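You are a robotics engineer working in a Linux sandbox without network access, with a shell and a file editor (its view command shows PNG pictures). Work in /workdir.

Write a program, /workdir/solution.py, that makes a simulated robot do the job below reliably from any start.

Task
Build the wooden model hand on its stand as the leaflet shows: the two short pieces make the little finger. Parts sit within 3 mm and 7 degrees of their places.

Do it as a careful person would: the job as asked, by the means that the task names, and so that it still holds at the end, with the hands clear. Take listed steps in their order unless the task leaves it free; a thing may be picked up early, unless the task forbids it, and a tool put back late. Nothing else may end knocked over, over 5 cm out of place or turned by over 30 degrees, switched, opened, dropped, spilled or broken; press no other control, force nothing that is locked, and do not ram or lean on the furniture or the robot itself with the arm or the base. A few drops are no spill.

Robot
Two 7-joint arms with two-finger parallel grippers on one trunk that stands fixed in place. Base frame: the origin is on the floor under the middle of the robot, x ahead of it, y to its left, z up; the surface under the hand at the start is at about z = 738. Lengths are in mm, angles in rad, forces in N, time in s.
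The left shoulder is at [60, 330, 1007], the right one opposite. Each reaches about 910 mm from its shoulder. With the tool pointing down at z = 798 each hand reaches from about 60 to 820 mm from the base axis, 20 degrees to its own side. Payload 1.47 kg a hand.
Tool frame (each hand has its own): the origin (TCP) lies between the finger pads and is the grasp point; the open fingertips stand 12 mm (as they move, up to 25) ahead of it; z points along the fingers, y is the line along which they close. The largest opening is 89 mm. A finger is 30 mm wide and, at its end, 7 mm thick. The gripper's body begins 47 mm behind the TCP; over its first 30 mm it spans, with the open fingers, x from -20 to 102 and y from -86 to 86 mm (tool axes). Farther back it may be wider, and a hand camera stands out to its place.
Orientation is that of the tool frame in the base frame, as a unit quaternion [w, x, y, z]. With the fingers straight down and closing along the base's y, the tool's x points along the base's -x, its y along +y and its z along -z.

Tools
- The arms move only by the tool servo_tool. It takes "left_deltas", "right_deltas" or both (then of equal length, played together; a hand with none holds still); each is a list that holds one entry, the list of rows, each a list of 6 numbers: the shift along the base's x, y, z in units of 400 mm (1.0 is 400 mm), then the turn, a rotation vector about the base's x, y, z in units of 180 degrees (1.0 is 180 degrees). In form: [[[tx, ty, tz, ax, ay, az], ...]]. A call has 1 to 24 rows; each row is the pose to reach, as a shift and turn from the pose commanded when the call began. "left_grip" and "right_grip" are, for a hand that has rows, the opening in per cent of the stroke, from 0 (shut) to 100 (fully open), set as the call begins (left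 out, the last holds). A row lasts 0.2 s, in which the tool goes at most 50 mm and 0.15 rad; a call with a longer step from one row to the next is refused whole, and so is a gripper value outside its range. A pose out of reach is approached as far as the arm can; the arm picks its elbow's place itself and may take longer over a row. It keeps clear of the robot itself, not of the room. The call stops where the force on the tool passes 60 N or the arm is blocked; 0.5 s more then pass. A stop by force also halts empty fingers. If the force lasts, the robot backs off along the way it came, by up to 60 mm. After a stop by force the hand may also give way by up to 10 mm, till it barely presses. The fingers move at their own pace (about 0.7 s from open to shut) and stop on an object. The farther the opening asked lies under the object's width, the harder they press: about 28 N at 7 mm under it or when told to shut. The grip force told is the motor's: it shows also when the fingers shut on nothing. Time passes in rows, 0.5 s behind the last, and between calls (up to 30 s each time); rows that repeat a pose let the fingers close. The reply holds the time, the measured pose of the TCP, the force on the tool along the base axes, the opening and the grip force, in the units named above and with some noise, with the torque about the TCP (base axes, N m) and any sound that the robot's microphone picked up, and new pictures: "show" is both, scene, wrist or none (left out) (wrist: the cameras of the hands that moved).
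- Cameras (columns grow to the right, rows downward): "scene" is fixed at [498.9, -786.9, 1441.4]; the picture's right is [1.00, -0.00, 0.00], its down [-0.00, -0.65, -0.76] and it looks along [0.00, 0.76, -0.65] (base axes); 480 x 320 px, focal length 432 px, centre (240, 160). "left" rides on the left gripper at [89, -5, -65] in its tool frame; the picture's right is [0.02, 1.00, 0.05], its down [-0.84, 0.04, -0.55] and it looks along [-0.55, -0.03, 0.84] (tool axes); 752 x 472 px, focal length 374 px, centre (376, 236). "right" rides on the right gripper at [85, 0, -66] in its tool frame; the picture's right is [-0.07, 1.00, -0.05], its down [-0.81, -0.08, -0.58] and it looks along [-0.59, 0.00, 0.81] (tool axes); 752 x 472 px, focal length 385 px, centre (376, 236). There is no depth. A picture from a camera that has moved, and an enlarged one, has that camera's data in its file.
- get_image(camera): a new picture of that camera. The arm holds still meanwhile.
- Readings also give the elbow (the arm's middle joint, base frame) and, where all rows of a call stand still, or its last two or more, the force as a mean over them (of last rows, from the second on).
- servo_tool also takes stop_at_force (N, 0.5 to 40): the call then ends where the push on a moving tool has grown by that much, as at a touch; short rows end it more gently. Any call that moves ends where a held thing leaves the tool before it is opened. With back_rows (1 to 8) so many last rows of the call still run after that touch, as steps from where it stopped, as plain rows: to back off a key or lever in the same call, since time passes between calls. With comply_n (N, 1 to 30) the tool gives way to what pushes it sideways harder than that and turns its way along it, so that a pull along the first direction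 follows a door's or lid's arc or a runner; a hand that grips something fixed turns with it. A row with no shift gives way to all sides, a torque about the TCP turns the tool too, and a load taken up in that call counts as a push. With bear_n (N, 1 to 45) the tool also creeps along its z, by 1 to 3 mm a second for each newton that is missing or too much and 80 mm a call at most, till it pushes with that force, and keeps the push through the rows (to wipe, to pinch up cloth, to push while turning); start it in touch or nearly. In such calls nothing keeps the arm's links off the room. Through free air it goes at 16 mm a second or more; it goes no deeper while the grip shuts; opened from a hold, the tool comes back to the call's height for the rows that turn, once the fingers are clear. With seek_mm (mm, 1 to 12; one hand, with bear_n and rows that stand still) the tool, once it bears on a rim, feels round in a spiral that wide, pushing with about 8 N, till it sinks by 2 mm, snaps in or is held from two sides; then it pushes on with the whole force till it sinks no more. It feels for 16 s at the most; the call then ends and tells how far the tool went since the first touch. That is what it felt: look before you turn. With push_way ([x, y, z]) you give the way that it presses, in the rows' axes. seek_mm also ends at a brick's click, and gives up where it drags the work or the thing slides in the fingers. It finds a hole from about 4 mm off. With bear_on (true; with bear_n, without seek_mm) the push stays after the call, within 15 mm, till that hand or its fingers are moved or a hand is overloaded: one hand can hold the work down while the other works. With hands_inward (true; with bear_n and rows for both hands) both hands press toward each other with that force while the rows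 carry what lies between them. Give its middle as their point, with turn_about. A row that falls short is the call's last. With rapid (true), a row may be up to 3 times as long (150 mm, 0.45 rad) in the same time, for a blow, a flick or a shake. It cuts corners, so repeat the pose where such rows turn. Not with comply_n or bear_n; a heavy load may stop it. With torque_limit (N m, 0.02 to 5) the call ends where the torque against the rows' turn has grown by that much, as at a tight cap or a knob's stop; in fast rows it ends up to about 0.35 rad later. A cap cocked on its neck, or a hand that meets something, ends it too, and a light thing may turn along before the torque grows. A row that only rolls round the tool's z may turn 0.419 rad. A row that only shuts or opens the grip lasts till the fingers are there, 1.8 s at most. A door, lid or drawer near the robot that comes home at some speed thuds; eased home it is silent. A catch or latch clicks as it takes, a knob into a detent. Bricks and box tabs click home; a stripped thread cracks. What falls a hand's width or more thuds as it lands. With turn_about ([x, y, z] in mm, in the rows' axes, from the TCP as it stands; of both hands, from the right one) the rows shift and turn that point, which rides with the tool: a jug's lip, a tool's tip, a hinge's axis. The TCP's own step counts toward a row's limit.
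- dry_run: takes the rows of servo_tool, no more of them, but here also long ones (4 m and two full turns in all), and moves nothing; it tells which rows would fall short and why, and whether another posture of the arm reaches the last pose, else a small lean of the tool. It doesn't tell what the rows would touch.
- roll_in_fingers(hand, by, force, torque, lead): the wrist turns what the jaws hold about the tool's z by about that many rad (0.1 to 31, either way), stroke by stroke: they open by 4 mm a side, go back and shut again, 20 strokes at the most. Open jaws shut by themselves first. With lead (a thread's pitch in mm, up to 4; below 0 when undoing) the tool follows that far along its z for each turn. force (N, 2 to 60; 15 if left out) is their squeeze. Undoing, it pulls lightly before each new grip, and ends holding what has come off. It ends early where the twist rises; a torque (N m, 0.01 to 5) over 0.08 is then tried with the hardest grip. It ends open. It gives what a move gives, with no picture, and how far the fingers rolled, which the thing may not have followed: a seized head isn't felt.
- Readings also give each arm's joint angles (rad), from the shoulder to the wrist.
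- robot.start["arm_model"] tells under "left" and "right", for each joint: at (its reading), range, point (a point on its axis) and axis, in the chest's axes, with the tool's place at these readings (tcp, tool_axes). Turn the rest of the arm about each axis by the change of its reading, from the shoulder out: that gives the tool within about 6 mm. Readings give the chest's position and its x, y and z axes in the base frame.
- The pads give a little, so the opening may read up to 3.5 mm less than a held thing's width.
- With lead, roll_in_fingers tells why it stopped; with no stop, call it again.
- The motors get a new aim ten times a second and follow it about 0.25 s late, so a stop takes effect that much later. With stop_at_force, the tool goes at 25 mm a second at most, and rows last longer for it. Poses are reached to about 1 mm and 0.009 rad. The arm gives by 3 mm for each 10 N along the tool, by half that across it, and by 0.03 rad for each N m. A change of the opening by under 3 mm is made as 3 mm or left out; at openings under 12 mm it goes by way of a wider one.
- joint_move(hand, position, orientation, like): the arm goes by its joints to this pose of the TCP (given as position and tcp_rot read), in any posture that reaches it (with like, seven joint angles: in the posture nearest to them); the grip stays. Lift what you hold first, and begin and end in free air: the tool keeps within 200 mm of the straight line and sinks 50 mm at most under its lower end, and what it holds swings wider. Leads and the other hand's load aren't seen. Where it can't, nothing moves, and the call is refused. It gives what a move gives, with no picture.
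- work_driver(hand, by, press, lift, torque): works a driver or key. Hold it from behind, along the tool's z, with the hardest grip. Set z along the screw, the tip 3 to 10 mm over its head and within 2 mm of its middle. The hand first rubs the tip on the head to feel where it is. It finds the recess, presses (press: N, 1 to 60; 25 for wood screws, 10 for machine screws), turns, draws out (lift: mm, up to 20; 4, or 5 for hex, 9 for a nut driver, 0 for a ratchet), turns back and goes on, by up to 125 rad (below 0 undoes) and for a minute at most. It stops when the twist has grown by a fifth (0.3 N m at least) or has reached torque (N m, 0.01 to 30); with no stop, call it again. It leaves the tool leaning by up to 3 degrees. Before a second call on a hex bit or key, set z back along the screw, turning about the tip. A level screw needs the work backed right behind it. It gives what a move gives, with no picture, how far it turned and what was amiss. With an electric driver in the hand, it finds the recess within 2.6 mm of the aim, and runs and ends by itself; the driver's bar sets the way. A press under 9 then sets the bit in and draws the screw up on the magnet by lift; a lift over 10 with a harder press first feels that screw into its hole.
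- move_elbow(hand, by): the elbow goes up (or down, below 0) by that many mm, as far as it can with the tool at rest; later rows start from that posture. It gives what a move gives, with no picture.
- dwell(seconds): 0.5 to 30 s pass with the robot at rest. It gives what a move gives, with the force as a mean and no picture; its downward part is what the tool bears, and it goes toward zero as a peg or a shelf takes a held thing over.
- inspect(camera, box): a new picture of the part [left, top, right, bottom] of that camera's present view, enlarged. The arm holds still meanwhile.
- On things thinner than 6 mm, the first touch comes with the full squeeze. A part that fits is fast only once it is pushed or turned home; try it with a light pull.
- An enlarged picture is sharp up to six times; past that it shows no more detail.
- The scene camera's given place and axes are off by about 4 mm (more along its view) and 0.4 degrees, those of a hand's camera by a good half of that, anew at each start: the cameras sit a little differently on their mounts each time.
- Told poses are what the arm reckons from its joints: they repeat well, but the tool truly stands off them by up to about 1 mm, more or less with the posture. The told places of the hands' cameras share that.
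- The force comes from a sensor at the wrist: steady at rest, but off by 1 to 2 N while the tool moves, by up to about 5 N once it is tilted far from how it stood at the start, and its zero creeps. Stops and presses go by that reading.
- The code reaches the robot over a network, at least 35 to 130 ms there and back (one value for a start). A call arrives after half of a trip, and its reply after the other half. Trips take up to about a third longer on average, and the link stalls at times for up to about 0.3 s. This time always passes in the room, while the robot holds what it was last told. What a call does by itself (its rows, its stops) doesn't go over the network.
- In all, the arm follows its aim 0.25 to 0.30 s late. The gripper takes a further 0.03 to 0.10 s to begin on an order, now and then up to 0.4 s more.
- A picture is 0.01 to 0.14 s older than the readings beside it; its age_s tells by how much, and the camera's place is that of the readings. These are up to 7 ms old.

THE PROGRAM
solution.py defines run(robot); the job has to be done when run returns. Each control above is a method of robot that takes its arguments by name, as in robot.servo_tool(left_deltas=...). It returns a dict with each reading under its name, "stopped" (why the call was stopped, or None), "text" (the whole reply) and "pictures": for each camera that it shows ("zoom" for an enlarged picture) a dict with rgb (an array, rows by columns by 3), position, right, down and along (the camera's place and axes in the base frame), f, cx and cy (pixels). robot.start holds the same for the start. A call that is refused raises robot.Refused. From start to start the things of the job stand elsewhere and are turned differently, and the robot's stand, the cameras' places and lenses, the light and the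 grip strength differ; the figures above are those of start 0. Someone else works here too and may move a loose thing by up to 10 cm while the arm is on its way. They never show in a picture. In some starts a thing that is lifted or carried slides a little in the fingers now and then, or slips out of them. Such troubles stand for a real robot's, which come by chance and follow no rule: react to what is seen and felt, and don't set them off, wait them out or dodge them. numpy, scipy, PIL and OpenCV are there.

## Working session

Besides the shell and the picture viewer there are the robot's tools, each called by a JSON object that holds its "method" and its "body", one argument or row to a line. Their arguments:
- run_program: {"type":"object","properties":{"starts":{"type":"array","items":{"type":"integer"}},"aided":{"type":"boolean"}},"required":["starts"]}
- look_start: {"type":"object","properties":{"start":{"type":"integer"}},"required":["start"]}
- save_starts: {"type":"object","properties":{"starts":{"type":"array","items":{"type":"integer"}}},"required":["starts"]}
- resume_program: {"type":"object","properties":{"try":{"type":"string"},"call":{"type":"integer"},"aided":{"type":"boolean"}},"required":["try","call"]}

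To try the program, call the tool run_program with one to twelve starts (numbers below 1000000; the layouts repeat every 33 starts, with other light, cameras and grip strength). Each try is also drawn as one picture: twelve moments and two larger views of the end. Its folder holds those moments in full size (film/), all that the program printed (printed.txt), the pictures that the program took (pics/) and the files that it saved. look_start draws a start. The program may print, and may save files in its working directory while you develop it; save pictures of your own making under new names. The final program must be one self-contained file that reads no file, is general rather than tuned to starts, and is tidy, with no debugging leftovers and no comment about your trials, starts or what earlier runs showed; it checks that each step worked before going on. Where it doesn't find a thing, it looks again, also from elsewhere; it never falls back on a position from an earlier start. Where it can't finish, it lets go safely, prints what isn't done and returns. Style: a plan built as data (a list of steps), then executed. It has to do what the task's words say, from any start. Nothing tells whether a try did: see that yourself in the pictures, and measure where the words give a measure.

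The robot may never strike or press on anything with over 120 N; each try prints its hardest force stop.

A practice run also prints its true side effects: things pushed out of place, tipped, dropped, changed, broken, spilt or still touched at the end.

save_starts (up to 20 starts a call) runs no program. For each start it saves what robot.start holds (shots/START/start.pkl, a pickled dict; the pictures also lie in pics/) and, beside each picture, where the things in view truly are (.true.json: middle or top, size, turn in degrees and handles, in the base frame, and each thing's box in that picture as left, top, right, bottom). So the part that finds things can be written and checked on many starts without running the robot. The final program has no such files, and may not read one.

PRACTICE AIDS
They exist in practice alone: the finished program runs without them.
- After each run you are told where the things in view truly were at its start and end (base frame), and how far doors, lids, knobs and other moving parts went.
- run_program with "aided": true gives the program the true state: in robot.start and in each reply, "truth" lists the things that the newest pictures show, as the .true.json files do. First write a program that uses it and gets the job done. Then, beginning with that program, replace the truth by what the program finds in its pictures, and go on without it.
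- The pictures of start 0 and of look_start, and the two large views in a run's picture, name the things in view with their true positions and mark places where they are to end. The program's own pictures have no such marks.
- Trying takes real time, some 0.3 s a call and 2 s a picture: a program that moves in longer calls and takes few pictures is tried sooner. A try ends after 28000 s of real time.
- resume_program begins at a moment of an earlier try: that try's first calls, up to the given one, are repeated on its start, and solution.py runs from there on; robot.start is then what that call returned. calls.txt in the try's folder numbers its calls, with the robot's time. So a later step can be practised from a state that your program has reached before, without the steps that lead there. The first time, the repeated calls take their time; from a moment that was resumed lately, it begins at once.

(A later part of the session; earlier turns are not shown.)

```bash
cd /workdir && wc -l src/*.py && cat src/h_builder.py
```

```text
   84 src/a_geometry.py
  210 src/b_shapes.py
  243 src/c_vision.py
  205 src/d_arms.py
  318 src/e_survey.py
  210 src/f_planning.py
  278 src/g_bench.py
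  379 src/h_builder.py
 1927 total
# ---------------------------------------------------------------- building

ACTIONS_PER_STEP = 30
REPEATS = 3
ELBOW_ROOM = 150.0
SEEN, SURE = 0.35, 0.68

# How far a part may be from where it is believed to be: shifts, then turns, in its own axes.
STEADY = np.array([0.2, 0.2, 0.2, 0.005, 0.005, 0.005])
SLID = np.array([4, 0.2, 4, 0.005, 0.1, 0.005])
RELEASED = np.array([4, 4, 4, 0.02, 0.02, 0.02])
MOUNTED = np.array([4, 4, 2, 0.01, 0.01, 0.05])


def aligned(part, seat, keyed):
    """The part's pose on the seat that needs the least turning."""
    if keyed:
        return seat if part.pose[:3, 0] @ seat[:3, 0] > 0 else seat @ turn(np.pi * Z)
    axis, upright = part.pose[:3, 2], seat[:3, 2]
    return nudged(part.pose, seat[:3, 3] - part.pose[:3, 3], unit(np.cross(axis, upright)) * angle(axis, upright))


def misfit(pose, goal, up):
    """How far a pose lies beside the goal, above it and turned from it."""
    move, rotvec = between(goal, pose)
    return np.linalg.norm(np.cross(move, up)), move @ up, np.linalg.norm(rotvec)


def far_apart(pose, planned, leeway=1.0):
    move, rotvec = between(pose, planned)
    return np.linalg.norm(move) > 5 * leeway or np.linalg.norm(rotvec) > 0.12 * leeway


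class Builder(Bench):
    """Carries out the steps of the plan."""

    def undone(self):
        names = [step.name for step in (PLAN[0], *self.hand.built)] if self.hand else []
        return [step for step in PLAN if step.name not in names]

    def loaded_arm(self):
        return next((arm for arm in self.arms.values() if arm.held), None)

    def execute(self):
        """Works on the first step that is not done; after a setback, it takes stock anew."""
        actions, setbacks, stale = Counter(), Counter(), True
        while self.undone():
            step, arm = self.undone()[0], self.loaded_arm()
            actions[step.name] += 1
            if actions[step.name] == 1:
                for each in self.arms.values():
                    each.shunned.clear()
            if actions[step.name] > ACTIONS_PER_STEP or max(setbacks.values(), default=0) > REPEATS:
                return
            try:
                if stale:
                    self.take_stock(step)
                    stale = False
                elif arm:
                    self.deliver(arm, step)
                else:
                    self.pick(self.choose(step))
                if not self.undone():
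                    self.review()
            except Setback as setback:
                print(f"{step.name}: {setback}")
                setbacks[step.name, str(setback)] += 1
                stale = True

    def take_stock(self, step):
        """Finds out where everything is, and what of the hand is built."""
        survey = self.find_stand()
        if self.hand and step.kind in PIECES:
            self.review()
            piece = self.locate(Part(step.kind, self.hand.seat(step, self.scale)))
            if piece.support > SURE and self.sits(piece, step):
                self.hand.built.append(step)
            self.park()
        wanted = [other.kind for other in self.undone()]
        if self.loaded_arm():
            wanted.remove(self.loaded_arm().held.kind)
        self.find_loose(survey, wanted)

    def access(self, part, options, least, *clouds):
        rooms = {arm: self.room(arm, part, clouds=clouds) for arm in self.arms.values()}
        return Access(rooms, part, grips_on(part.kind, self.scale), options, least)

    def source(self, part, *clouds):
        return self.access(part, places(part.kind, part.pose), 1.5, *clouds)

    def shut_in(self, pose):
        """The loose pieces that a hand built in this pose would keep the fingers from."""
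        for part in self.loose:
            if part.kind in PIECES and distance(pose, part.pose) < ELBOW_ROOM:
                last = max(index for index, step in enumerate(PLAN) if step.kind == part.kind)
                hand = padded(Part("palm", pose, PLAN[1:last]).points(SKIN, self.scale), 3)
                if not self.source(part, hand).possible():
                    yield part

    def goal(self, part, step):
        """Where the step's part may be put. The hand's camera sees most from the free side."""
        seat = (self.hand or self.stand).seat(step, self.scale)
        if self.hand:
            options = places(step.kind, seat, 0.0 if step.kind == "thumb" else 0.4)
        else:
            options = [Place(0.5 + 0.5 * pose[:2, 0] @ unit(pose[:2, 3]) + 5 * len(list(self.shut_in(pose))), pose, Z)
                       for pose in (seat, seat @ turn(np.pi * Z))]
        return self.access(part, options, 0.8)

    def table_places(self, part, poses):
        """The free places on the table at which the part has room in one of these poses."""
        room = self.room(self.arms["left"], part)
        for spot, pose in itertools.product(self.spots, poses):
            if room.gap(shift(spot + 12 * Z) @ pose, [(self.scale * BOX[part.kind], 0)]) > 8:
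                yield self.access(part, places(part.kind, shift(spot) @ pose), 2.0)

    def rests(self, part, goal):
        """Places on the table from which the part can go on to the goal, or else out of the way."""
        standing = None
        for rest in self.table_places(part, spins(1 if part.kind in PIECES else 6)):
            if rest.move_to(goal) if goal else distance(rest.options[0].pose, self.stand.pose) > ELBOW_ROOM:
                standing = standing or rest
                yield rest
        if standing and not part.upright:
            lying = self.table_places(part, lying_poses(part.kind, self.scale, 6))
            yield from (rest for rest in lying if rest.move_to(standing))

    def onward(self, parts, step):
        """The best move for one of these parts: to the step's seat, else to a handier place; or None."""
        goal = self.goal(parts[0], step)
        sources = list(filter(Access.possible, map(self.source, parts)))
        moves = list(filter(None, (source.move_to(goal) for source in sources)))
        detours = (source.move_to(rest) for source in sources for rest in self.rests(source.part, goal))
        return min(moves, key=lambda move: move.cost) if moves else first(detours)

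    def choose(self, step):
        """Plans the step's next move; a piece that is in the way is set aside first."""
        parts = [part for part in self.loose if part.kind == step.kind]
        if not parts:
            raise Setback(f"no {step.kind} is in sight")
        awkward = [part for part in parts if not part.upright or part.pose[2, 3] > self.table + 40]
        groups = (awkward, [part for part in parts if part not in awkward])
        move = first(self.onward(group, step) for group in groups if group)
        if move:
            in_the_way = () if self.hand else self.shut_in(move.give.place.pose)
        else:
            in_the_way = [other for other in self.loose if any(0 < distance(other.pose, part.pose) < 80 for part in parts)]
        move = first(source.move_to(rest) for source in map(self.source, in_the_way)
                     for rest in self.rests(source.part, None)) or move
        if not move:
            raise Setback(f"no grip on the {step.kind} is in reach")
        return move

    def identify(self, arm, part):
        """Measures a loose part from close by, and makes sure that it is of its kind."""
        views = self.close_ups(part.middle(self.scale), 15 + 0.6 * HEIGHT[part.kind], arm)
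        around = [other for other in self.parts() if other is not part]
        fit([part], views, freedom(part), (8, 6, 4, 2.5, 1.5, 1), around)
        rivals = [Part(kind, part.pose) for kind in PIECES if part.kind in PIECES]
        if not part.upright:
            rivals = [Part(rival.kind, part.pose @ shift(self.scale * HEIGHT[part.kind] / 2 * Z) @ turn(flip * X)
                           @ shift(-self.scale * HEIGHT[rival.kind] / 2 * Z)) for rival in rivals for flip in (0, np.pi)]
        for rival in rivals:
            fit([rival], views, freedom(rival), (4, 2, 1, 1), around)
        best = max([part, *rivals], key=lambda rival: rival.support)
        if best.support < SEEN or best.kind != part.kind:
            self.mistakes.append(part)
            raise Setback(f"what was taken for the {part.kind} does not look like it from close by")
        part.pose = best.pose

    def pick(self, move):
        """Takes the part and lifts it, unless it turns out to lie elsewhere than planned."""
        _, part, arm, grip, take, _ = move
        part.pose = take.place.pose
        arm.set_opening(grip.width + SPARE)
        self.visit(arm, take.empty)
        self.check_unmoved()
        self.identify(arm, part)
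        if far_apart(part.pose, take.place.pose):
            return
        hover = arm.pose
        try:
            arm.slide(part.pose @ grip.tool @ shift((10 - BACK_OFF) * Z))
            if arm.slide(part.pose @ grip.tool, 5, force=8):
                raise Setback(f"the hand met something on its way to the {part.kind}")
            views = self.close_up(arm.name, part.middle(self.scale), 15 + 0.6 * HEIGHT[part.kind])
            seen = part.copy()
            fit([seen], views, freedom(part), around=[other for other in self.parts() if other is not part])
            if seen.evidence < -10 and seen.support < 0.2:
                raise Setback(f"the {part.kind} is not between the fingers")
            aside = carry(inverse(arm.pose), (seen if seen.support > SEEN else part).middle(self.scale))[1]
            if abs(aside) > 0.7 and part.kind in PIECES:
                arm.slide(arm.pose @ shift(np.clip(aside, -4, 4) * Y))
            arm.set_opening(0)
            if not -4.5 < arm.opening - grip.width < 2:
                arm.set_opening(grip.width + SPARE)
                raise Setback(f"the fingers did not close on the {part.kind}")
        except Setback:
            arm.slide(hover)
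            raise
        self.loose.remove(part)
        arm.hold(seen if seen.support > SURE else part, grip.width)
        arm.servo([(height * take.place.up, np.zeros(3)) for height in (2, 5, 9, 14, 22, 35, 50, 65, LIFT)])

    def deliver(self, arm, step):
        """Puts the held part on its seat, or else on the table."""
        room = self.room(arm)
        goal = self.goal(arm.held, step) if arm.held.kind == step.kind else None
        for access in filter(None, itertools.chain([goal], self.rests(arm.held, goal))):
            reach = room.best_reach(arm, arm.grip, access.options, 0.1)
            if reach:
                self.put(arm, reach, step if access is goal else None)
                return
        self.let_go(arm)
        raise Setback("another grip is needed")

    def measure(self, arm, parts, point, radius):
        """Copies of the held part and its base, fitted to close-ups; the part may have slid."""
        views = self.close_ups(point, radius, arm)
        around = [part for part in self.parts() if part not in parts]

        def fitted(spread, slid=0, swung=0):
            tries = [part.copy() for part in parts]
            tries[0].pose = nudged(tries[0].pose, -slid * Z, swung * arm.pose[:3, 1], carry(arm.pose, 12 * Z))
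            fit(tries, views, [spread, MOUNTED][:len(parts)], (7, 5, 3.5, 2.5, 1.5, 1, 1), around)
            return tries

        steady = fitted(STEADY)
        if steady[0].support > SURE + 0.08:
            return steady
        slid = max((fitted(SLID, *start) for start in itertools.product((0, 8, 16), (0, 0.3, -0.3))),
                   key=lambda tries: tries[0].evidence)
        better = slid[0].support > max(steady[0].support + 0.06, 0.55) and slid[0].evidence > steady[0].evidence
        return slid if better else steady

    def sight(self, arm, reach, step, closely=False):
        """Measures the held part against what it goes onto; returns the pose that it is to reach."""
        held, base = arm.held, self.hand or self.stand
        parts = [held, base] if step else [held]
        low, high = reach.place.pose[:3, 3], held.middle(self.scale)
        point, radius = (low + high) / 2, 30 + np.linalg.norm(high - low) / 2
        found = self.measure(arm, parts, point, radius)
        unsure = min(part.support for part in found) < SURE or far_apart(found[0].pose, held.pose, 0.3)
        if (closely or unsure and found[-1].support > 0.2) and self.watch(self.other(arm), low + 20 * Z, reach[3:]):
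            found = self.measure(arm, parts, point, radius)
        if step and found[1].support < SEEN:
            raise Setback(f"the {base.kind} is no longer where it was")
        if found[0].support < SEEN:
            return None
        for part, fitted in zip(parts, found):
            part.pose = fitted.pose
        arm.hold(held, arm.grip.width)
        return aligned(held, base.seat(step, self.scale) if step else reach.place.pose, held.kind not in PIECES)

    def put(self, arm, reach, step):
        """Sets the held part on the step's seat or on the table, unless the reach has to be planned anew."""
        held, up = arm.held, reach.place.up
        pin = self.scale * (0 if not step else PEG_LENGTH if self.hand else TENON_LENGTH)
        self.visit(arm, reach.loaded)
        goal = self.sight(arm, reach, step)
        if goal is None:
            self.let_go(arm)
            raise Setback(f"the {held.kind} cannot be made out in the fingers")
        if far_apart(goal @ arm.grip.tool, reach.tool):
            return
        try:
            arm.slide(nudged(goal, (LIFT - 8) * up) @ arm.grip.tool)
            goal = self.set_down(arm, reach, step, goal, pin)
        except Setback:
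            arm.slide(nudged(arm.pose, (LIFT - misfit(held.pose, goal, up)[1]) * up), 10)
            raise
        arm.held = None
        arm.set_opening(arm.grip.width + SPARE)
        arm.servo([(-back * arm.pose[:3, 2], np.zeros(3)) for back in (3, 8, 16, 28, 42, 60, BACK_OFF)])
        part = self.locate(Part(held.kind, goal), arm) if step else Part(held.kind, goal)
        if step and part.support < SEEN:
            raise Setback(f"the {held.kind} is not on its seat")
        if not (step and self.sits(part, step)):
            self.loose.append(part)
        elif self.hand:
            self.hand.built.append(step)
        else:
            self.hand = part

    def set_down(self, arm, reach, step, goal, pin):
        """Lines the held part up just over its pin and presses it home; returns where it is then."""
        up, stuck = reach.place.up, False
        for count in range(6):
            if arm.slide(nudged(goal, (pin + 4) * up) @ arm.grip.tool, 5, force=7) and not stuck:
                arm.slide(nudged(arm.pose, 10 * up), 5)
            goal = self.sight(arm, reach, step, stuck)
            if goal is None or far_apart(goal @ arm.grip.tool, reach.tool, 2):
                break
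            aside, above, turned = misfit(arm.held.pose, goal, up)
            if aside < 1.0 + 0.3 * count and turned < 0.03 + 0.01 * count and above < pin + 9:
                if self.press_home(arm, goal, up, pin):
                    return goal
                stuck = True
        raise Setback(f"the {arm.held.kind} does not go onto its place")

    def press_home(self, arm, goal, up, pin):
        """Lowers the held part onto its pin, and feels for the hole if it stops on top; tells if it is home."""
        def gap():
            return misfit(arm.held.pose, goal, up)[1]

        def lower(height, force):
            aside = goal[:3, 3] + gap() * up - arm.held.pose[:3, 3]
            depths = np.linspace(0.5, gap() - height, int(np.clip((gap() - height) / 1.8, 0, 20)) + 3)
            arm.servo([(aside - depth * up, np.zeros(3)) for depth in depths], stop_at_force=force)

        lower(pin + 1, 4)
        lower(-2, 9 if pin else 3)
        if pin and gap() > pin - 4:
            arm.servo([(np.zeros(3), np.zeros(3))] * 2, bear_n=8, seek_mm=3, push_way=(-up).tolist())
        if 1.5 < gap() < pin - 3:
            arm.slide(nudged(arm.pose, -(gap() + 6) * up), 2, force=12)
        return gap() < 2.5

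    def locate(self, part, arm=None):
        """A copy of a part that should be on the stand or the hand, fitted to close-ups."""
        base = self.hand or self.stand

        def fitted():
            found = [part.copy(), base.copy()]
            views = self.close_ups(part.pose[:3, 3], 20 + HEIGHT[part.kind], arm)
            fit(found, views, [RELEASED, MOUNTED], (4, 2.5, 1.5, 1, 1), set(self.parts()) - {base})
            return found

        found = fitted()
        unsure = found[0].support < SURE or far_apart(found[0].pose, part.pose, 0.5)
        if arm and unsure and self.watch(self.other(arm), part.middle(self.scale), [arm.joints]):
            found = fitted()
        if found[1].support > SEEN:
            base.pose = found[1].pose
        return found[0]

    def sits(self, part, step):
        seat = (self.hand or self.stand).seat(step, self.scale)
        move, rotvec = between(part.pose, aligned(part, seat, False))
        return np.linalg.norm(move) < 3 and np.linalg.norm(rotvec) < np.radians(7)

    def let_go(self, arm):
        """Lowers the held part onto a free spot till it touches, and opens the fingers."""
        lowest = arm.held.points(SKIN, self.scale)[:, 2].min()
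        self.visited(arm, (nudged(arm.pose, spot + 70 * Z - [*arm.pose[:2, 3], lowest], yaw * Z)
                           for spot in self.spots for yaw in (0, 0.8, -0.8)))
        arm.slide(nudged(arm.pose, (self.table - arm.pose[2, 3]) * Z), 5, force=4)
        arm.held = None
        arm.set_opening(arm.grip.width + SPARE)
        arm.slide(arm.pose @ shift(-40 * Z), 10)
        arm.slide(nudged(arm.pose, LIFT * Z))

    def review(self):
        """With the hands clear, strikes from the built pieces those whose places show empty."""
        self.park()
        point = carry(self.hand.pose, 100 * Z)
        for arm in sorted(self.arms.values(), key=lambda arm: -arm.side * point[1]):
            if not arm.held and self.watch(arm, point):
                views = self.close_up(arm.name, point, 95)
                self.hand.built = [step for step in self.hand.built if max(self.wood_shares(
                    Part(step.kind, self.hand.seat(step, self.scale)), views), default=1) > 0.4]
                return

    def leave(self):
        """Lets go of anything still held, and takes the hands away."""
        try:
            if self.loaded_arm():
                self.let_go(self.loaded_arm())
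            self.park()
        except Setback as setback:
            print(setback)


def run(robot):
    builder = Builder(robot)
    builder.execute()
    builder.leave()
    undone = [step.name for step in builder.undone()]
    print("Not done: " + ", ".join(undone) if undone else "The hand is built.")
```

```bash
cd /workdir && cat src/e_survey.py
```

```text
# --------------------------------------------- finding what is on the table

WOOD, MAT, PALE, DARK = range(4)
TABLE_GUESS = 740.0
CELL = 4.0
GRID_LOW = np.array([180.0, -600.0])
GRID_SIZE = (220, 350)
BOARD_HEIGHT = 12.0
LEAFLET_LEAN = np.radians(28)
LEAFLET_DEPTH = 195.0


def homography(view, z):
    """The mapping from the cells of a level plane to the view's pixels."""
    plane = np.array([[0, CELL, GRID_LOW[0]], [CELL, 0, GRID_LOW[1]], [0, 0, z], [0, 0, 1]])
    lens = np.array([[view.f, 0, view.middle[0]], [0, view.f, view.middle[1]], [0, 0, 1]])
    return lens @ inverse(view.pose)[:3] @ plane


def summed(views, images, z):
    """The sum of the views' images, laid on the cells of a level plane."""
    flags = cv2.INTER_LINEAR | cv2.WARP_INVERSE_MAP
    return sum(cv2.warpPerspective(image, homography(view, z), GRID_SIZE[::-1], flags=flags)
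               for view, image in zip(views, images))


def shares(views, stuffs, z):
    """For each cell of a level plane, the share of the views that show each stuff there."""
    counts = summed(views, stuffs, z)
    seen = counts.sum(2, keepdims=True)
    return counts / np.maximum(seen, 1) * (seen > 2.5)


def table_height(views, guess):
    """The height at which the views agree best on where the mat shows."""
    stuffs = [view.stuffs() for view in views]
    heights = guess + np.arange(-36, 37, 2.0)
    mats = [shares(views, stuffs, z)[..., MAT] for z in heights]
    return heights[np.argmax([np.sum(np.square(np.gradient(mat))) for mat in mats])]


def places_of(cells):
    return GRID_LOW + CELL * np.asarray(cells)


def cells_at(image, places):
    return ndimage.map_coordinates(image, ((places - GRID_LOW) / CELL).T, order=0)


Leaflet = namedtuple("Leaflet", "middle back right half")
Guess = namedtuple("Guess", "likeness kind poses")


def longest_edge(points, ways):
    """The longest straight run among border points that face the same way."""
    line = max(((np.abs((points - p) @ w) < 6) & (ways @ w > 0.95) for p, w in zip(points, ways)), key=np.sum)
    edge, back = points[line], unit(ways[line].mean(0))
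    along = np.linalg.svd(edge - edge.mean(0), full_matrices=False)[2][0]
    back = unit(back - (back @ along) * along)
    right = back[::-1] * [1, -1]
    stations = np.sort((edge - edge.mean(0)) @ right)
    run = max(np.split(stations, np.flatnonzero(np.diff(stations) > 130) + 1), key=len)
    return Leaflet(edge.mean(0) + right * (run[0] + run[-1]) / 2, back, right, np.ptp(run) / 2 + 15)


def peaks(image, blur, count):
    """The places of an image's highest peaks."""
    image = ndimage.gaussian_filter(image, blur / CELL)
    tops = np.argwhere((image == ndimage.maximum_filter(image, 5)) & (image > 0.02 * image.max()))
    return places_of(tops[np.argsort(-image[tuple(tops.T)])[:count]])


def spins(count):
    return [turn(2 * np.pi * k / count * Z) for k in range(count)]


def freedom(part):
    """How far a part that rests on the table may shift and turn, in its own axes."""
    vertical = np.abs(part.pose[2, :3]) > 0.7
    rocking = 0.1 if part.kind == "palm" and not vertical[2] else 1e-4
    return np.r_[np.where(vertical, 1.0, 20), np.where(vertical, 0.5, rocking)]


def lying_poses(kind, scale, count):
    """The poses of a part that lies on the origin, pointing so many ways."""
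    tilt, sides = (0.03, (1,)) if kind in PIECES else (0.1, (1, -1))
    return [spin @ shift(0.94 * RADIUS[kind] * scale * Z) @ turn(side * (np.pi / 2 + tilt) * X)
            @ shift(-HEIGHT[kind] * scale / 2 * Z) for spin in spins(count) for side in sides]


def merit(part):
    return part.merit


class Survey:
    """What a set of whole pictures from several sides shows on the table."""

    def __init__(self, views, table):
        self.views, self.table = views, table
        self.optics = views[0].optics
        stuffs = [view.stuffs() for view in views]
        self.ground = shares(views, stuffs, table)
        self.raised = shares(views, stuffs, table + BOARD_HEIGHT)
        self.plain = self.raised[..., PALE] + self.raised[..., DARK]
        mat = ndimage.binary_opening(self.ground[..., MAT] > 0.4, iterations=2)
        top = np.zeros(GRID_SIZE, np.uint8)
        if mat.any():
            cv2.fillConvexPoly(top, cv2.convexHull(np.int32(np.argwhere(mat)[:, ::-1])), 1)
        self.inland = ndimage.binary_erosion(top, iterations=8)
        self.leaflets = self.find_leaflets()
        self.top = ndimage.binary_dilation(top, iterations=7) & ~self.under_leaflets()
        self.boards = ndimage.binary_opening((self.plain > 0.6) & (self.raised[..., MAT] < 0.15), iterations=2)
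        self.wood = self.carve(stuffs, ndimage.binary_erosion(top))
        self.parts = []

    def carve(self, stuffs, mat):
        """How likely each cell above the table is to hold wood: no view may show anything else there.

        The table's rim and the floor are wooden too, so near them it should also show in front of the mat.
        What glares in front of the bare mat may be wood.
        """
        bare = mat & ~ndimage.binary_dilation(ndimage.binary_erosion(self.boards, iterations=5), iterations=9)
        votes = []
        for view, stuff in zip(self.views, stuffs):
            on_mat, on_bare = (cv2.warpPerspective(np.float32(mask), homography(view, self.table), view.hidden.shape[::-1])
                               for mask in (mat, bare))
            other = (1.6 * stuff[..., MAT] + 0.8 * (stuff[..., PALE] + stuff[..., DARK])) * (1 - view.glare * on_bare)
            votes.append(np.dstack([cv2.erode(other, None), stuff[..., WOOD] * on_mat, stuff.sum(2)]))
        layers = (cv2.split(summed(self.views, votes, self.table + height)) for height in np.arange(0, 245, CELL))
        return np.dstack([np.exp(-against) * np.minimum(0.3 + 0.5 * proof + self.inland, 1) * (seen > 2.5)
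                          for against, proof, seen in layers])

    def find_leaflets(self):
        """The lower edges of the kit's leaflet and of one that stands to its right."""
        mat = self.ground[..., MAT]
        pale = ndimage.gaussian_filter(self.ground[..., PALE] - mat, 1.0)
        slope = np.dstack(np.gradient(pale))
        border = (np.linalg.norm(slope, axis=2) > 0.15) & (np.abs(pale) < 0.4)
        points, ways = places_of(np.argwhere(border)), unit(slope[border])
        likely = np.sum(ways * unit(points), 1) > 0.25
        likely &= (cells_at(mat, points - 10 * ways) > 0.6) & (cells_at(pale, points + 10 * ways) > 0.4)
        for depth in (60, 100, 135):
            likely &= cells_at(mat, points + depth * ways) < 0.5
        leaflets = []
        while len(leaflets) < 2 and likely.sum() > 20:
            leaflet = longest_edge(points[likely], ways[likely])
            if leaflet.half < 45:
                break
            leaflets.append(leaflet)
            likely &= (ways @ leaflet.back > 0.8) & ((points - leaflet.middle) @ leaflet.right > leaflet.half)
        return leaflets

    def under_leaflets(self):
        places = places_of(np.dstack(np.indices(GRID_SIZE)))
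        under = np.zeros(GRID_SIZE, bool)
        for middle, back, right, half in self.leaflets:
            under |= ((places - middle) @ back > 0) & (np.abs((places - middle) @ right) < half)
        return under

    def wood_at(self, points):
        cells = (points - np.r_[GRID_LOW, self.table]) / CELL
        return ndimage.map_coordinates(self.wood, np.moveaxis(cells, -1, 0), order=0)

    def likeness(self, kind, poses):
        """How much more wood there is inside the part than around it, at each pose."""
        inside, around = (
            self.wood_at(probes[kind] * self.optics.scale @ poses[:, :3, :3].transpose(0, 2, 1)
                         + poses[:, None, :3, 3]).mean(1) for probes in (INSIDE, AROUND))
        return inside - around

    def guess(self, kind, place, levels, rests):
        """The likeliest of some ways in which a part may rest near a place."""
        upright_piece = len(rests) == 1
        offsets = lattice([-2, -2], [2, 2], 1) * (2.5 if upright_piece else 6)
        spots = [shift([*place + offset, self.table + level]) for offset in offsets for level in levels]
        poses = (np.array(spots)[:, None] @ np.array(rests)).reshape(-1, 4, 4)
        likeness = self.likeness(kind, poses)
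        pose = poses[likeness.argmax()]
        if upright_piece:
            return Guess(likeness.max(), kind, [shift([*pose[:2, 3], self.table + level]) for level in levels])
        reverse = nudged(pose, 0 * Z, np.pi * Z, Part(kind, pose).middle(self.optics.scale))
        return Guess(likeness.max(), kind, [pose, reverse])

    def guesses(self, kinds, place, levels):
        """What may stand or lie near a place."""
        for kind in sorted(set(kinds)):
            lying = np.array_split(lying_poses(kind, self.optics.scale, 24), 8)[:4 * (kind != "stand")]
            for rests in (spins(1 if kind in PIECES else 24), *lying):
                yield self.guess(kind, place, levels, rests)

    def levels_at(self, place):
        """The heights above the table on which a piece may rest: its own, and that of the board."""
        row, column = np.int32((place - GRID_LOW) / CELL)
        below = self.plain[max(row - 4, 0):row + 5, max(column - 4, 0):column + 5]
        return [0, BOARD_HEIGHT * self.optics.scale][:1 + (below.mean() > 0.25)]

    def match(self, kind, poses, views=None, built=()):
        """The part at that one of the poses which fits the pictures best."""
        tries = [Part(kind, pose, built) for pose in poses]
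        near = [part for part in self.parts if distance(part.pose, poses[0]) < 160]
        for part in tries:
            fit([part], views or self.views, freedom(part), (8, 6, 4, 3, 2, 1.5) if views else (7, 5, 3, 2, 2), near)
            part.merit = part.support + 0.5 * self.likeness(kind, part.pose[None])[0]
        return max(tries, key=merit)

    def accept(self, part):
        """Notes a part as found and takes its wood out of the search."""
        self.parts.append(part)
        skin = carry(part.pose, SKIN[part.kind] * self.optics.scale)
        cells = np.round((skin - np.r_[GRID_LOW, self.table]) / CELL).astype(int)
        low = np.maximum(cells.min(0) - 4, 0)
        block = self.wood[tuple(slice(a, b) for a, b in zip(low, cells.max(0) + 5))]
        mask = np.zeros(block.shape, bool)
        mask[tuple(np.clip(cells - low, 0, np.array(block.shape) - 1).T)] = True
        block[ndimage.binary_fill_holes(ndimage.binary_dilation(mask))] = 0

    def stand_places(self):
        """Where wood stands in the middle of a plain ring."""
        ring = np.abs(np.hypot(*np.indices((25, 25)) - 12) * CELL - 40) < 6
        ringed = ndimage.percentile_filter(self.plain, 30, footprint=ring)
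        return self.bulks(self.wood[..., 2:16].mean(2) * ringed)

    def bulks(self, column):
        return peaks((column - ndimage.gaussian_filter(column, 40 / CELL)) * self.top, 12, 12)

    def find_large(self, kind, places, level=0.0, built=()):
        """The stand or the palm at one of these places."""
        guesses = sorted((guess for place in places for guess in self.guesses([kind], place, [level])),
                         key=lambda guess: -guess.likeness - 0.15 * guess.poses[0][2, 2])
        found = [self.match(kind, guess.poses, built=built) for guess in guesses[:7] if guess.likeness > 0.1]
        if not found or max(map(merit, found)) < 0.45:
            raise Setback(f"the {kind} is not in sight")
        return self.match(kind, [max(found, key=merit).pose], built=built)

    def find_pieces(self, wanted, near_views, mistakes):
        """Accepts as many of the wanted pieces as can be made out; doubtful ones are seen from close by."""
        scale, wanted, found = self.optics.scale, list(wanted), []

        def overlap(a, b):
            return np.linalg.norm((a.middle(scale) - b.middle(scale))[:2]) < 13

        def readings(place, share, least, views=None):
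            guesses = list(self.guesses(wanted, place, self.levels_at(place)))
            enough = max([least] + [share * guess.likeness for guess in guesses])
            parts = [self.match(kind, poses, views) for likeness, kind, poses in guesses if likeness > enough]
            for part in parts:
                part.merit -= 0.12 * sum(part.kind == old.kind and overlap(part, old) for old in mistakes)
            return parts

        def take(parts):
            for part in sorted(parts, key=merit, reverse=True):
                if part.kind in wanted and not any(overlap(part, other) for other in found):
                    self.accept(part)
                    wanted.remove(part.kind)
                    found.append(part)

        column = self.wood[..., 2:12].mean(2) + self.wood[..., 2:4].mean(2) / 2
        places = peaks((column - ndimage.grey_opening(column, 9)) * self.top, 4, 36)
        take(part for place in places for part in readings(place, 0.8, 0.5) if part.merit > 1.15)
        places = [place for place in places if all(np.linalg.norm(part.middle(scale)[:2] - place) > 13 for part in found)]
        tries = sorted((part for place in places for part in readings(place, 0.5, 0.05)), key=merit, reverse=True)
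        visited, seen, limit = [], [], len(wanted) + 3
        for part in tries:
            if wanted and len(visited) < limit and not any(overlap(part, other) for other in found + visited):
                visited.append(part)
                views = near_views(part.middle(scale))
                seen += [self.match(part.kind, [part.pose], views), *readings(part.middle(scale)[:2], 0.4, 0.05, views)]
                take(part for part in seen if part.support > 0.7)
        take(part for part in seen if part.support > 0.55)
        return found

    def clutter(self):
        """Points, each with a radius, on all that is no part of the kit."""
        places = places_of(np.dstack(np.indices(GRID_SIZE)))
        open_top = self.inland & ~self.under_leaflets()
        boards = self.boards & self.top
        heights = np.where(ndimage.binary_erosion(boards, iterations=3), 17.5, 11.0) * self.optics.scale
        clouds = [padded(np.c_[places[boards], self.table + heights[boards]], 2.0)]
        for part in self.parts:
            skin = np.ones(GRID_SIZE, bool)
            skin[tuple(np.int32((part.points(SKIN, self.optics.scale)[:, :2] - GRID_LOW) / CELL + 0.5).T)] = False
            open_top &= ndimage.distance_transform_edt(skin) * CELL > 14
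        wood = ndimage.maximum_filter(self.wood, (1, 1, 3))[..., 4:] > 0.45
        heights = CELL * (3 + np.cumprod(wood, 2).sum(2)) * open_top
        heights[heights > 80] += 40
        for height in np.arange(14, heights.max(), 6.0):
            clouds.append(padded(np.insert(places[heights > height], 2, self.table + height, 1), 4.0))
        return np.vstack([*clouds, self.backdrop()])

    def backdrop(self):
        """Points, each with a radius, on the leaflets and on the wall behind them."""
        clouds = [np.zeros((0, 4))]
        for middle, back, right, half in self.leaflets:
            up = np.arange(0, 286, 15.0)
            front, radius = up * np.tan(LEAFLET_LEAN) + 6, 13 + 0.05 * up
            lines = [(share, front) for share in np.linspace(-1, 1, int(half / 7))]
            lines += itertools.product((-1, 1), np.linspace(front, LEAFLET_DEPTH, 14)[1:])
            for share, depth in lines:
                line = middle + np.outer(share * (half - radius), right) + np.outer(depth, back)
                clouds.append(padded(np.c_[line, self.table + up], radius))
        for middle, back, right, _ in self.leaflets[:1]:
            across, up = lattice([-800, 0], [800, 800], 60).T
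            clouds.append(padded(np.c_[middle + np.outer(across, right) + 235 * back, self.table + up], 45.0))
        return np.vstack(clouds)

    def free_spots(self):
        """Places on the bare mat, the handiest first."""
        bare = (self.ground[..., MAT] > 0.5) & ~self.under_leaflets()
        space = np.minimum(ndimage.distance_transform_edt(bare) * CELL, 80)
        places = places_of(np.dstack(np.indices(GRID_SIZE)))
        worth = np.where(space > 40, space - 0.2 * np.linalg.norm(places - [480, 0], axis=2), -np.inf)
        spots = []
        while len(spots) < 7 and np.isfinite(worth.max()):
            spots.append(places.reshape(-1, 2)[worth.argmax()])
            worth[np.linalg.norm(places - spots[-1], axis=2) < 90] = -np.inf
        return [np.r_[spot, self.table] for spot in spots]
```

```bash
cd /workdir && cat src/g_bench.py
```

```text
# ----------------------------------------------- looking and moving about

EYE_HEIGHT = 1200.0
MAST = padded(np.linspace([-30, 0, 700], [-30, 0, 1700], 25), 60)
FIXED = np.full(6, 1e-4)

# Where the cameras go to look over the table and what they aim at, from its middle.
TOUR = [((-270, 260), (-190, 200)), ((-130, 200), (-30, 110)), ((110, 170), (120, 90)), ((150, 0), (150, 0)),
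        ((-150, 0), (-40, 0)), ((-290, 60), (-240, 50)), ((-270, -150), (-190, -110)),
        ((-130, -200), (-20, -110)), ((130, -200), (130, -110))]
TOUR_SHIFTS = [(0, 0), (40, -90), (-40, 90), (70, 30), (-60, -50)]


class Bench:
    """Both arms, the cameras, and what is known of the things on the table."""

    def __init__(self, robot):
        self.link = Link(robot)
        self.arms = {name: Arm(self.link, name) for name in ("left", "right")}
        self.lenses = robot.start["pictures"]
        self.optics = Optics()
        for camera, picture in self.lenses.items():
            self.optics.balance(camera, picture["rgb"])
        backdrop = Survey(3 * list(itertools.starmap(self.view, self.lenses.items())), TABLE_GUESS).backdrop()
        self.fixtures = np.vstack([MAST, backdrop[backdrop[:, 2] > TABLE_GUESS + 150]])
        self.table = EYE_HEIGHT - 160
        self.clutter = np.zeros((0, 4))
        self.stand = self.hand = None
        self.loose, self.spots, self.mistakes = [], [], []
        self.shifts = itertools.cycle(TOUR_SHIFTS)
        eye, along = camera_pose(self.lenses["scene"])[:3, [3, 2]].T
        self.middle = (eye + along * (860 - eye[2]) / along[2])[:2] + [40, 0]
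        self.parks = {}
        self.cameras = list(self.arms)

    @property
    def scale(self):
        return self.optics.scale

    def other(self, arm):
        return next(other for other in self.arms.values() if other is not arm)

    def parts(self):
        return [part for part in (self.stand, self.hand, *self.loose) if part]

    def view(self, camera, picture, point=None):
        """The picture as a view, in which the arms hide what they stand in front of."""
        view = View(picture, camera, self.optics)
        depth = np.inf if point is None else view.project(point)[1]
        for arm in self.arms.values():
            for hull, margin in arm.hulls():
                if view.project(hull)[1].min() - margin < depth + 10:
                    view.paint(view.hidden, hull, margin)
            if arm.held and point is None:
                view.hidden |= view.cover(arm.held.solids(self.scale), 4)
        return view

    def picture(self, camera):
        picture = self.link.call("get_image", camera=camera)["pictures"][camera]
        self.optics.balance(camera, picture["rgb"])
        return self.view(camera, picture)

    def close_up(self, camera, point, radius):
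        """An enlarged view of what lies around a point, in a list that is empty if it is out of sight."""
        lens, arm = self.lenses[camera], self.arms.get(camera)
        local = carry(inverse(arm.pose @ arm.mount if arm else camera_pose(lens)), point)
        size = np.array(lens["rgb"].shape[1::-1])
        pixel = [lens["cx"], lens["cy"]] + lens["f"] * local[:2] / local[2]
        if local[2] < 40 or np.any(pixel < 0) or np.any(pixel > size):
            return []
        half = size / 2 * np.clip(2 * radius * lens["f"] / local[2] / size[1], 1 / 6, 0.95)
        pixel = np.clip(pixel, half, size - half)
        box = [round(v) for v in (*pixel - half, *pixel + half)]
        return [self.view(camera, self.link.call("inspect", camera=camera, box=box)["pictures"]["zoom"], point)]

    def close_ups(self, point, radius, arm=None):
        """Enlarged views from all cameras; places count as the camera of this arm sees them."""
        views = [view for camera in self.cameras for view in self.close_up(camera, point, radius)]
        for view in views:
            view.doubt = 0.2 if arm and view.camera == arm.name else 1.5
        return views

    def room(self, arm, without=None, others=None, clouds=()):
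        """What the arm must keep clear of; the other arm counts as parked, or in these postures."""
        other = self.other(arm)
        clouds = [self.clutter, self.fixtures, padded(other.shoulder + np.outer(range(0, 300, 50), -Z), 80), *clouds]
        clouds += [padded(part.points(SKIN, self.scale), 0) for part in self.parts() if part is not without]
        for joints in others or [self.parks.get(other, other.joints)]:
            hand = carry(other.frames(joints)[0], [[0, 0, 20], [0, 0, -50], [0, 0, -130], [85, 0, -90]])
            clouds += [padded(other.skeleton(joints), 80), padded(hand, 80)]
        return Room(self.table, clouds)

    def travel(self, arm, joints):
        """Brings the arm to a posture on a free way; a posture that it cannot get to is shunned for a while."""
        move, rotvec = between(arm.pose, arm.frames(joints)[0])
        if np.linalg.norm(move) < 3 and np.linalg.norm(rotvec) < 0.03:
            return
        room = self.room(arm, others=[self.other(arm).joints])
        route = first(room.route(arm, joints, arm.held and self.scale * BOX[arm.held.kind], least) for least in (15, 6))
        arm.shunned.append(joints)
        if not route:
            raise Setback(f"the {arm.name} arm has no free way")
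        for posture in route:
            arm.swing(posture)
        arm.shunned.pop()

    def retire(self, arm):
        """Parks the arm; if the other one bars its way, that one is parked first."""
        try:
            self.travel(arm, self.parks[arm])
        except Setback:
            for each in (self.other(arm), arm):
                self.travel(each, self.parks[each])

    def visit(self, arm, joints):
        """Travels with one arm while the other one watches from its parking place."""
        self.retire(self.other(arm))
        self.travel(arm, joints)

    def visited(self, arm, tools):
        """Visits one of these poses, if it can; tells if the arm got there."""
        for joints in itertools.islice(self.room(arm).postures(arm, tools), 2):
            with contextlib.suppress(Setback):
                self.visit(arm, joints)
                return True
        return False

    def park(self):
        for arm in self.parks:
            self.retire(arm)

    def aim_parks(self, target):
        """Parks the hands at the sides, looking at the target, clear of it and of the scene camera's view."""
        beam = padded(np.linspace(self.lenses["scene"]["position"], target + 60 * Z, 40), 70)
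        above = padded(np.linspace(target, target + 500 * Z, 11), 170)
        for arm in self.arms.values():
            tools = [tool for x, y in ((430, 470), (340, 470), (400, 380), (580, 440), (360, 300))
                     for tool in arm.lookouts(np.array([x, 30 + y * arm.side, EYE_HEIGHT]), target)]
            options = (joints for clouds in ([above, beam], [above], [])
                       for joints in self.room(arm, clouds=clouds).postures(arm, tools))
            self.parks[arm] = next(options, self.parks.get(arm, arm.joints))

    def watch(self, arm, point, others=None):
        """Sends an idle arm to look at a point from across the palm; tells if it got there."""
        x, y = (self.hand or self.stand).pose[:3, :2].T
        y = y * np.sign(y @ (arm.shoulder - point))
        tools = (arm.aimed(point + length * unit(side * y + skew * x + rise * Z), point, roll)
                 for skew in (0, 0.5, -0.5, 1, -1) for side in (1, -1) for rise in (0.5, 0.9)
                 for length in (280, 360) for roll in (0, 1.2, -1.2, 2.4, -2.4))
        for joints in itertools.islice(self.room(arm, others=others).postures(arm, tools), 3):
            with contextlib.suppress(Setback):
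                self.travel(arm, joints)
                return True
        return False

    def tour(self):
        """Whole pictures of the table from many sides; each tour goes by other places."""
        middle = np.clip(self.middle, [520, -200], [620, 330])
        if not self.stand:
            for arm in self.arms.values():
                arm.slide(nudged(arm.pose, max(0, EYE_HEIGHT - 95 - arm.pose[2, 3]) * Z), 40)
                arm.set_opening(14)
            self.aim_parks(np.r_[middle, TABLE_GUESS])
        middle = middle + next(self.shifts)
        self.park()
        views = [self.picture(name) for name in self.arms]
        for eye, target in sorted(TOUR, key=lambda stop: middle[1] + stop[0][1] <= 0):
            arm = self.arms["left" if middle[1] + eye[1] > 0 else "right"]
            if self.visited(arm, arm.lookouts(np.r_[middle + eye, EYE_HEIGHT], np.r_[middle + target, TABLE_GUESS])):
                views.append(self.picture(arm.name))
        return views

    def near_views(self, arm, point):
        """Views of a place from close by, with the hand turned three ways."""
        outward = turn(heading(point - arm.shoulder) * Z)
        views = []
        for yaw, pitches in ((1.3, (0, 0.4, 0.8)), (0, (1.2, 1.4)), (-1.3, (0, 0.4, 0.8))):
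            if self.visited(arm, (shift(point) @ outward @ turn(-pitch * Y) @ turn(yaw * Z) @ turn(np.pi * X)
                                  @ shift(-carry(arm.mount, length * (Z - 0.12 * Y)))
                                  for length in (230, 300, 400) for pitch in pitches)):
                views += self.close_up(arm.name, point, 70)
        return views

    def examine(self, point):
        """Near views of a place, by the nearest free hand."""
        arm = min(self.arms.values(), key=lambda arm: (bool(arm.held), np.linalg.norm(point - arm.shoulder)))
        return self.near_views(arm, point) + self.close_up(self.other(arm).name, point, 70)

    def calibrate(self, views):
        """Measures the table's height, the kit's size and the cameras' seats on the stand."""
        survey = Survey(views, table_height(views, TABLE_GUESS))
        stand = survey.find_large("stand", survey.stand_places())
        spread, unknown = [20, 20, 6, 1e-4, 1e-4, 0.5], ("scale", "left", "right")
        fit([stand], views, spread, (7, 6, 5, 4, 3, 3, 2, 2), calibrate=unknown)
        self.table = stand.pose[2, 3]
        self.clutter = Survey(views, self.table).clutter()
        middle = stand.middle(self.scale)
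        self.aim_parks(middle)
        views = views + [view for arm in self.arms.values() for view in self.near_views(arm, middle)]
        fit([stand], views, spread, (5, 4, 3, 2, 2, 1.5, 1.5), calibrate=unknown)
        if stand.support < 0.45 or abs(self.scale - 1) > 0.15:
            self.optics.reset()
            raise Setback("the stand could not be measured")
        self.stand = stand

    def calibrate_scene(self):
        """Takes the fixed camera into use if its true direction can be found from the parts."""
        views = self.close_up("scene", self.stand.middle(self.scale), 130)
        parts = [part.copy() for part in self.parts()[:2]]
        for tilt in sorted(lattice([-2, -2], [2, 2], 1) * 0.008, key=np.linalg.norm) if views else ():
            self.optics.trim["scene"] = np.r_[0, 0, 0, tilt, 0]
            fit(parts, views, FIXED, (12, 9, 7, 5, 3, 2, 1.5), calibrate=["scene"])
            if max(part.support for part in parts) > 0.55:
                self.cameras.append("scene")
                return
        self.optics.trim["scene"] = np.zeros(6)

    def find_tenon(self):
        """Turns the stand's pose to where its tenon fits the close-ups best."""
        views = self.close_ups(carry(self.stand.pose, 45 * Z), 45)
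        tries = [Part("stand", self.stand.pose @ spin) for spin in spins(16)[:8]]
        for part in tries:
            fit([part], views, UPRIGHT, (3, 2, 1.5, 1), self.loose)
        self.stand = max(tries, key=lambda part: part.support)

    def find_stand(self):
        """Looks over the table and finds the stand and what is built on it; returns the survey."""
        views = self.tour()
        if not self.stand:
            self.calibrate(views)
        survey = Survey(views, self.table)
        self.stand = survey.find_large("stand", survey.stand_places())
        if survey.wood_at(carry(self.stand.pose, lattice([-4, -4, 76], [4, 4, 104], 4))).mean() > 0.4:
            wrist, built = self.scale * SEATS["wrist"][2, 3], self.hand.built if self.hand else ()
            self.hand = survey.find_large("palm", [self.stand.pose[:2, 3]], wrist, built)
            self.stand.pose = self.hand.pose @ shift(-wrist * Z)
            survey.accept(self.hand)
        else:
            self.hand = None
        survey.accept(self.stand)
        self.aim_parks(self.stand.middle(self.scale))
        self.park()
        return survey

    def find_loose(self, survey, wanted):
        """Finds the wanted parts on the table, and all else that is in the way."""
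        self.loose = []
        if "palm" in wanted:
            self.loose.append(survey.find_large("palm", survey.bulks(survey.wood[..., 2:16].mean(2))))
            survey.accept(self.loose[0])
        self.clutter = survey.clutter()
        self.loose += survey.find_pieces([kind for kind in wanted if kind in PIECES], self.examine, self.mistakes)
        self.clutter, self.spots = survey.clutter(), survey.free_spots()
        self.park()
        if "scene" not in self.cameras:
            self.calibrate_scene()
        if not self.hand:
            self.find_tenon()

    def wood_shares(self, part, views):
        """For each view that shows the part's place, how much of it looks like wood."""
        shares = []
        for view in views:
            pixels = view.project(part.points(INSIDE, self.scale))[0]
            seen = view.read(view.hidden, pixels, 1) == 0
            if seen.mean() > 0.6:
                shares.append(np.mean((view.read(view.warmth, pixels[seen]) > 0.05)
                                      | (view.read(view.light, pixels[seen]) > 240)))
        return shares

    def check_unmoved(self):
        """Makes sure that the hands' cameras show wood wherever a part should be."""
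        views = [self.picture(name) for name in self.arms]
        for part in self.parts():
            if max(self.wood_shares(part, views), default=1) < 0.4:
                raise Setback(f"the {part.kind} is no longer where it was")
```

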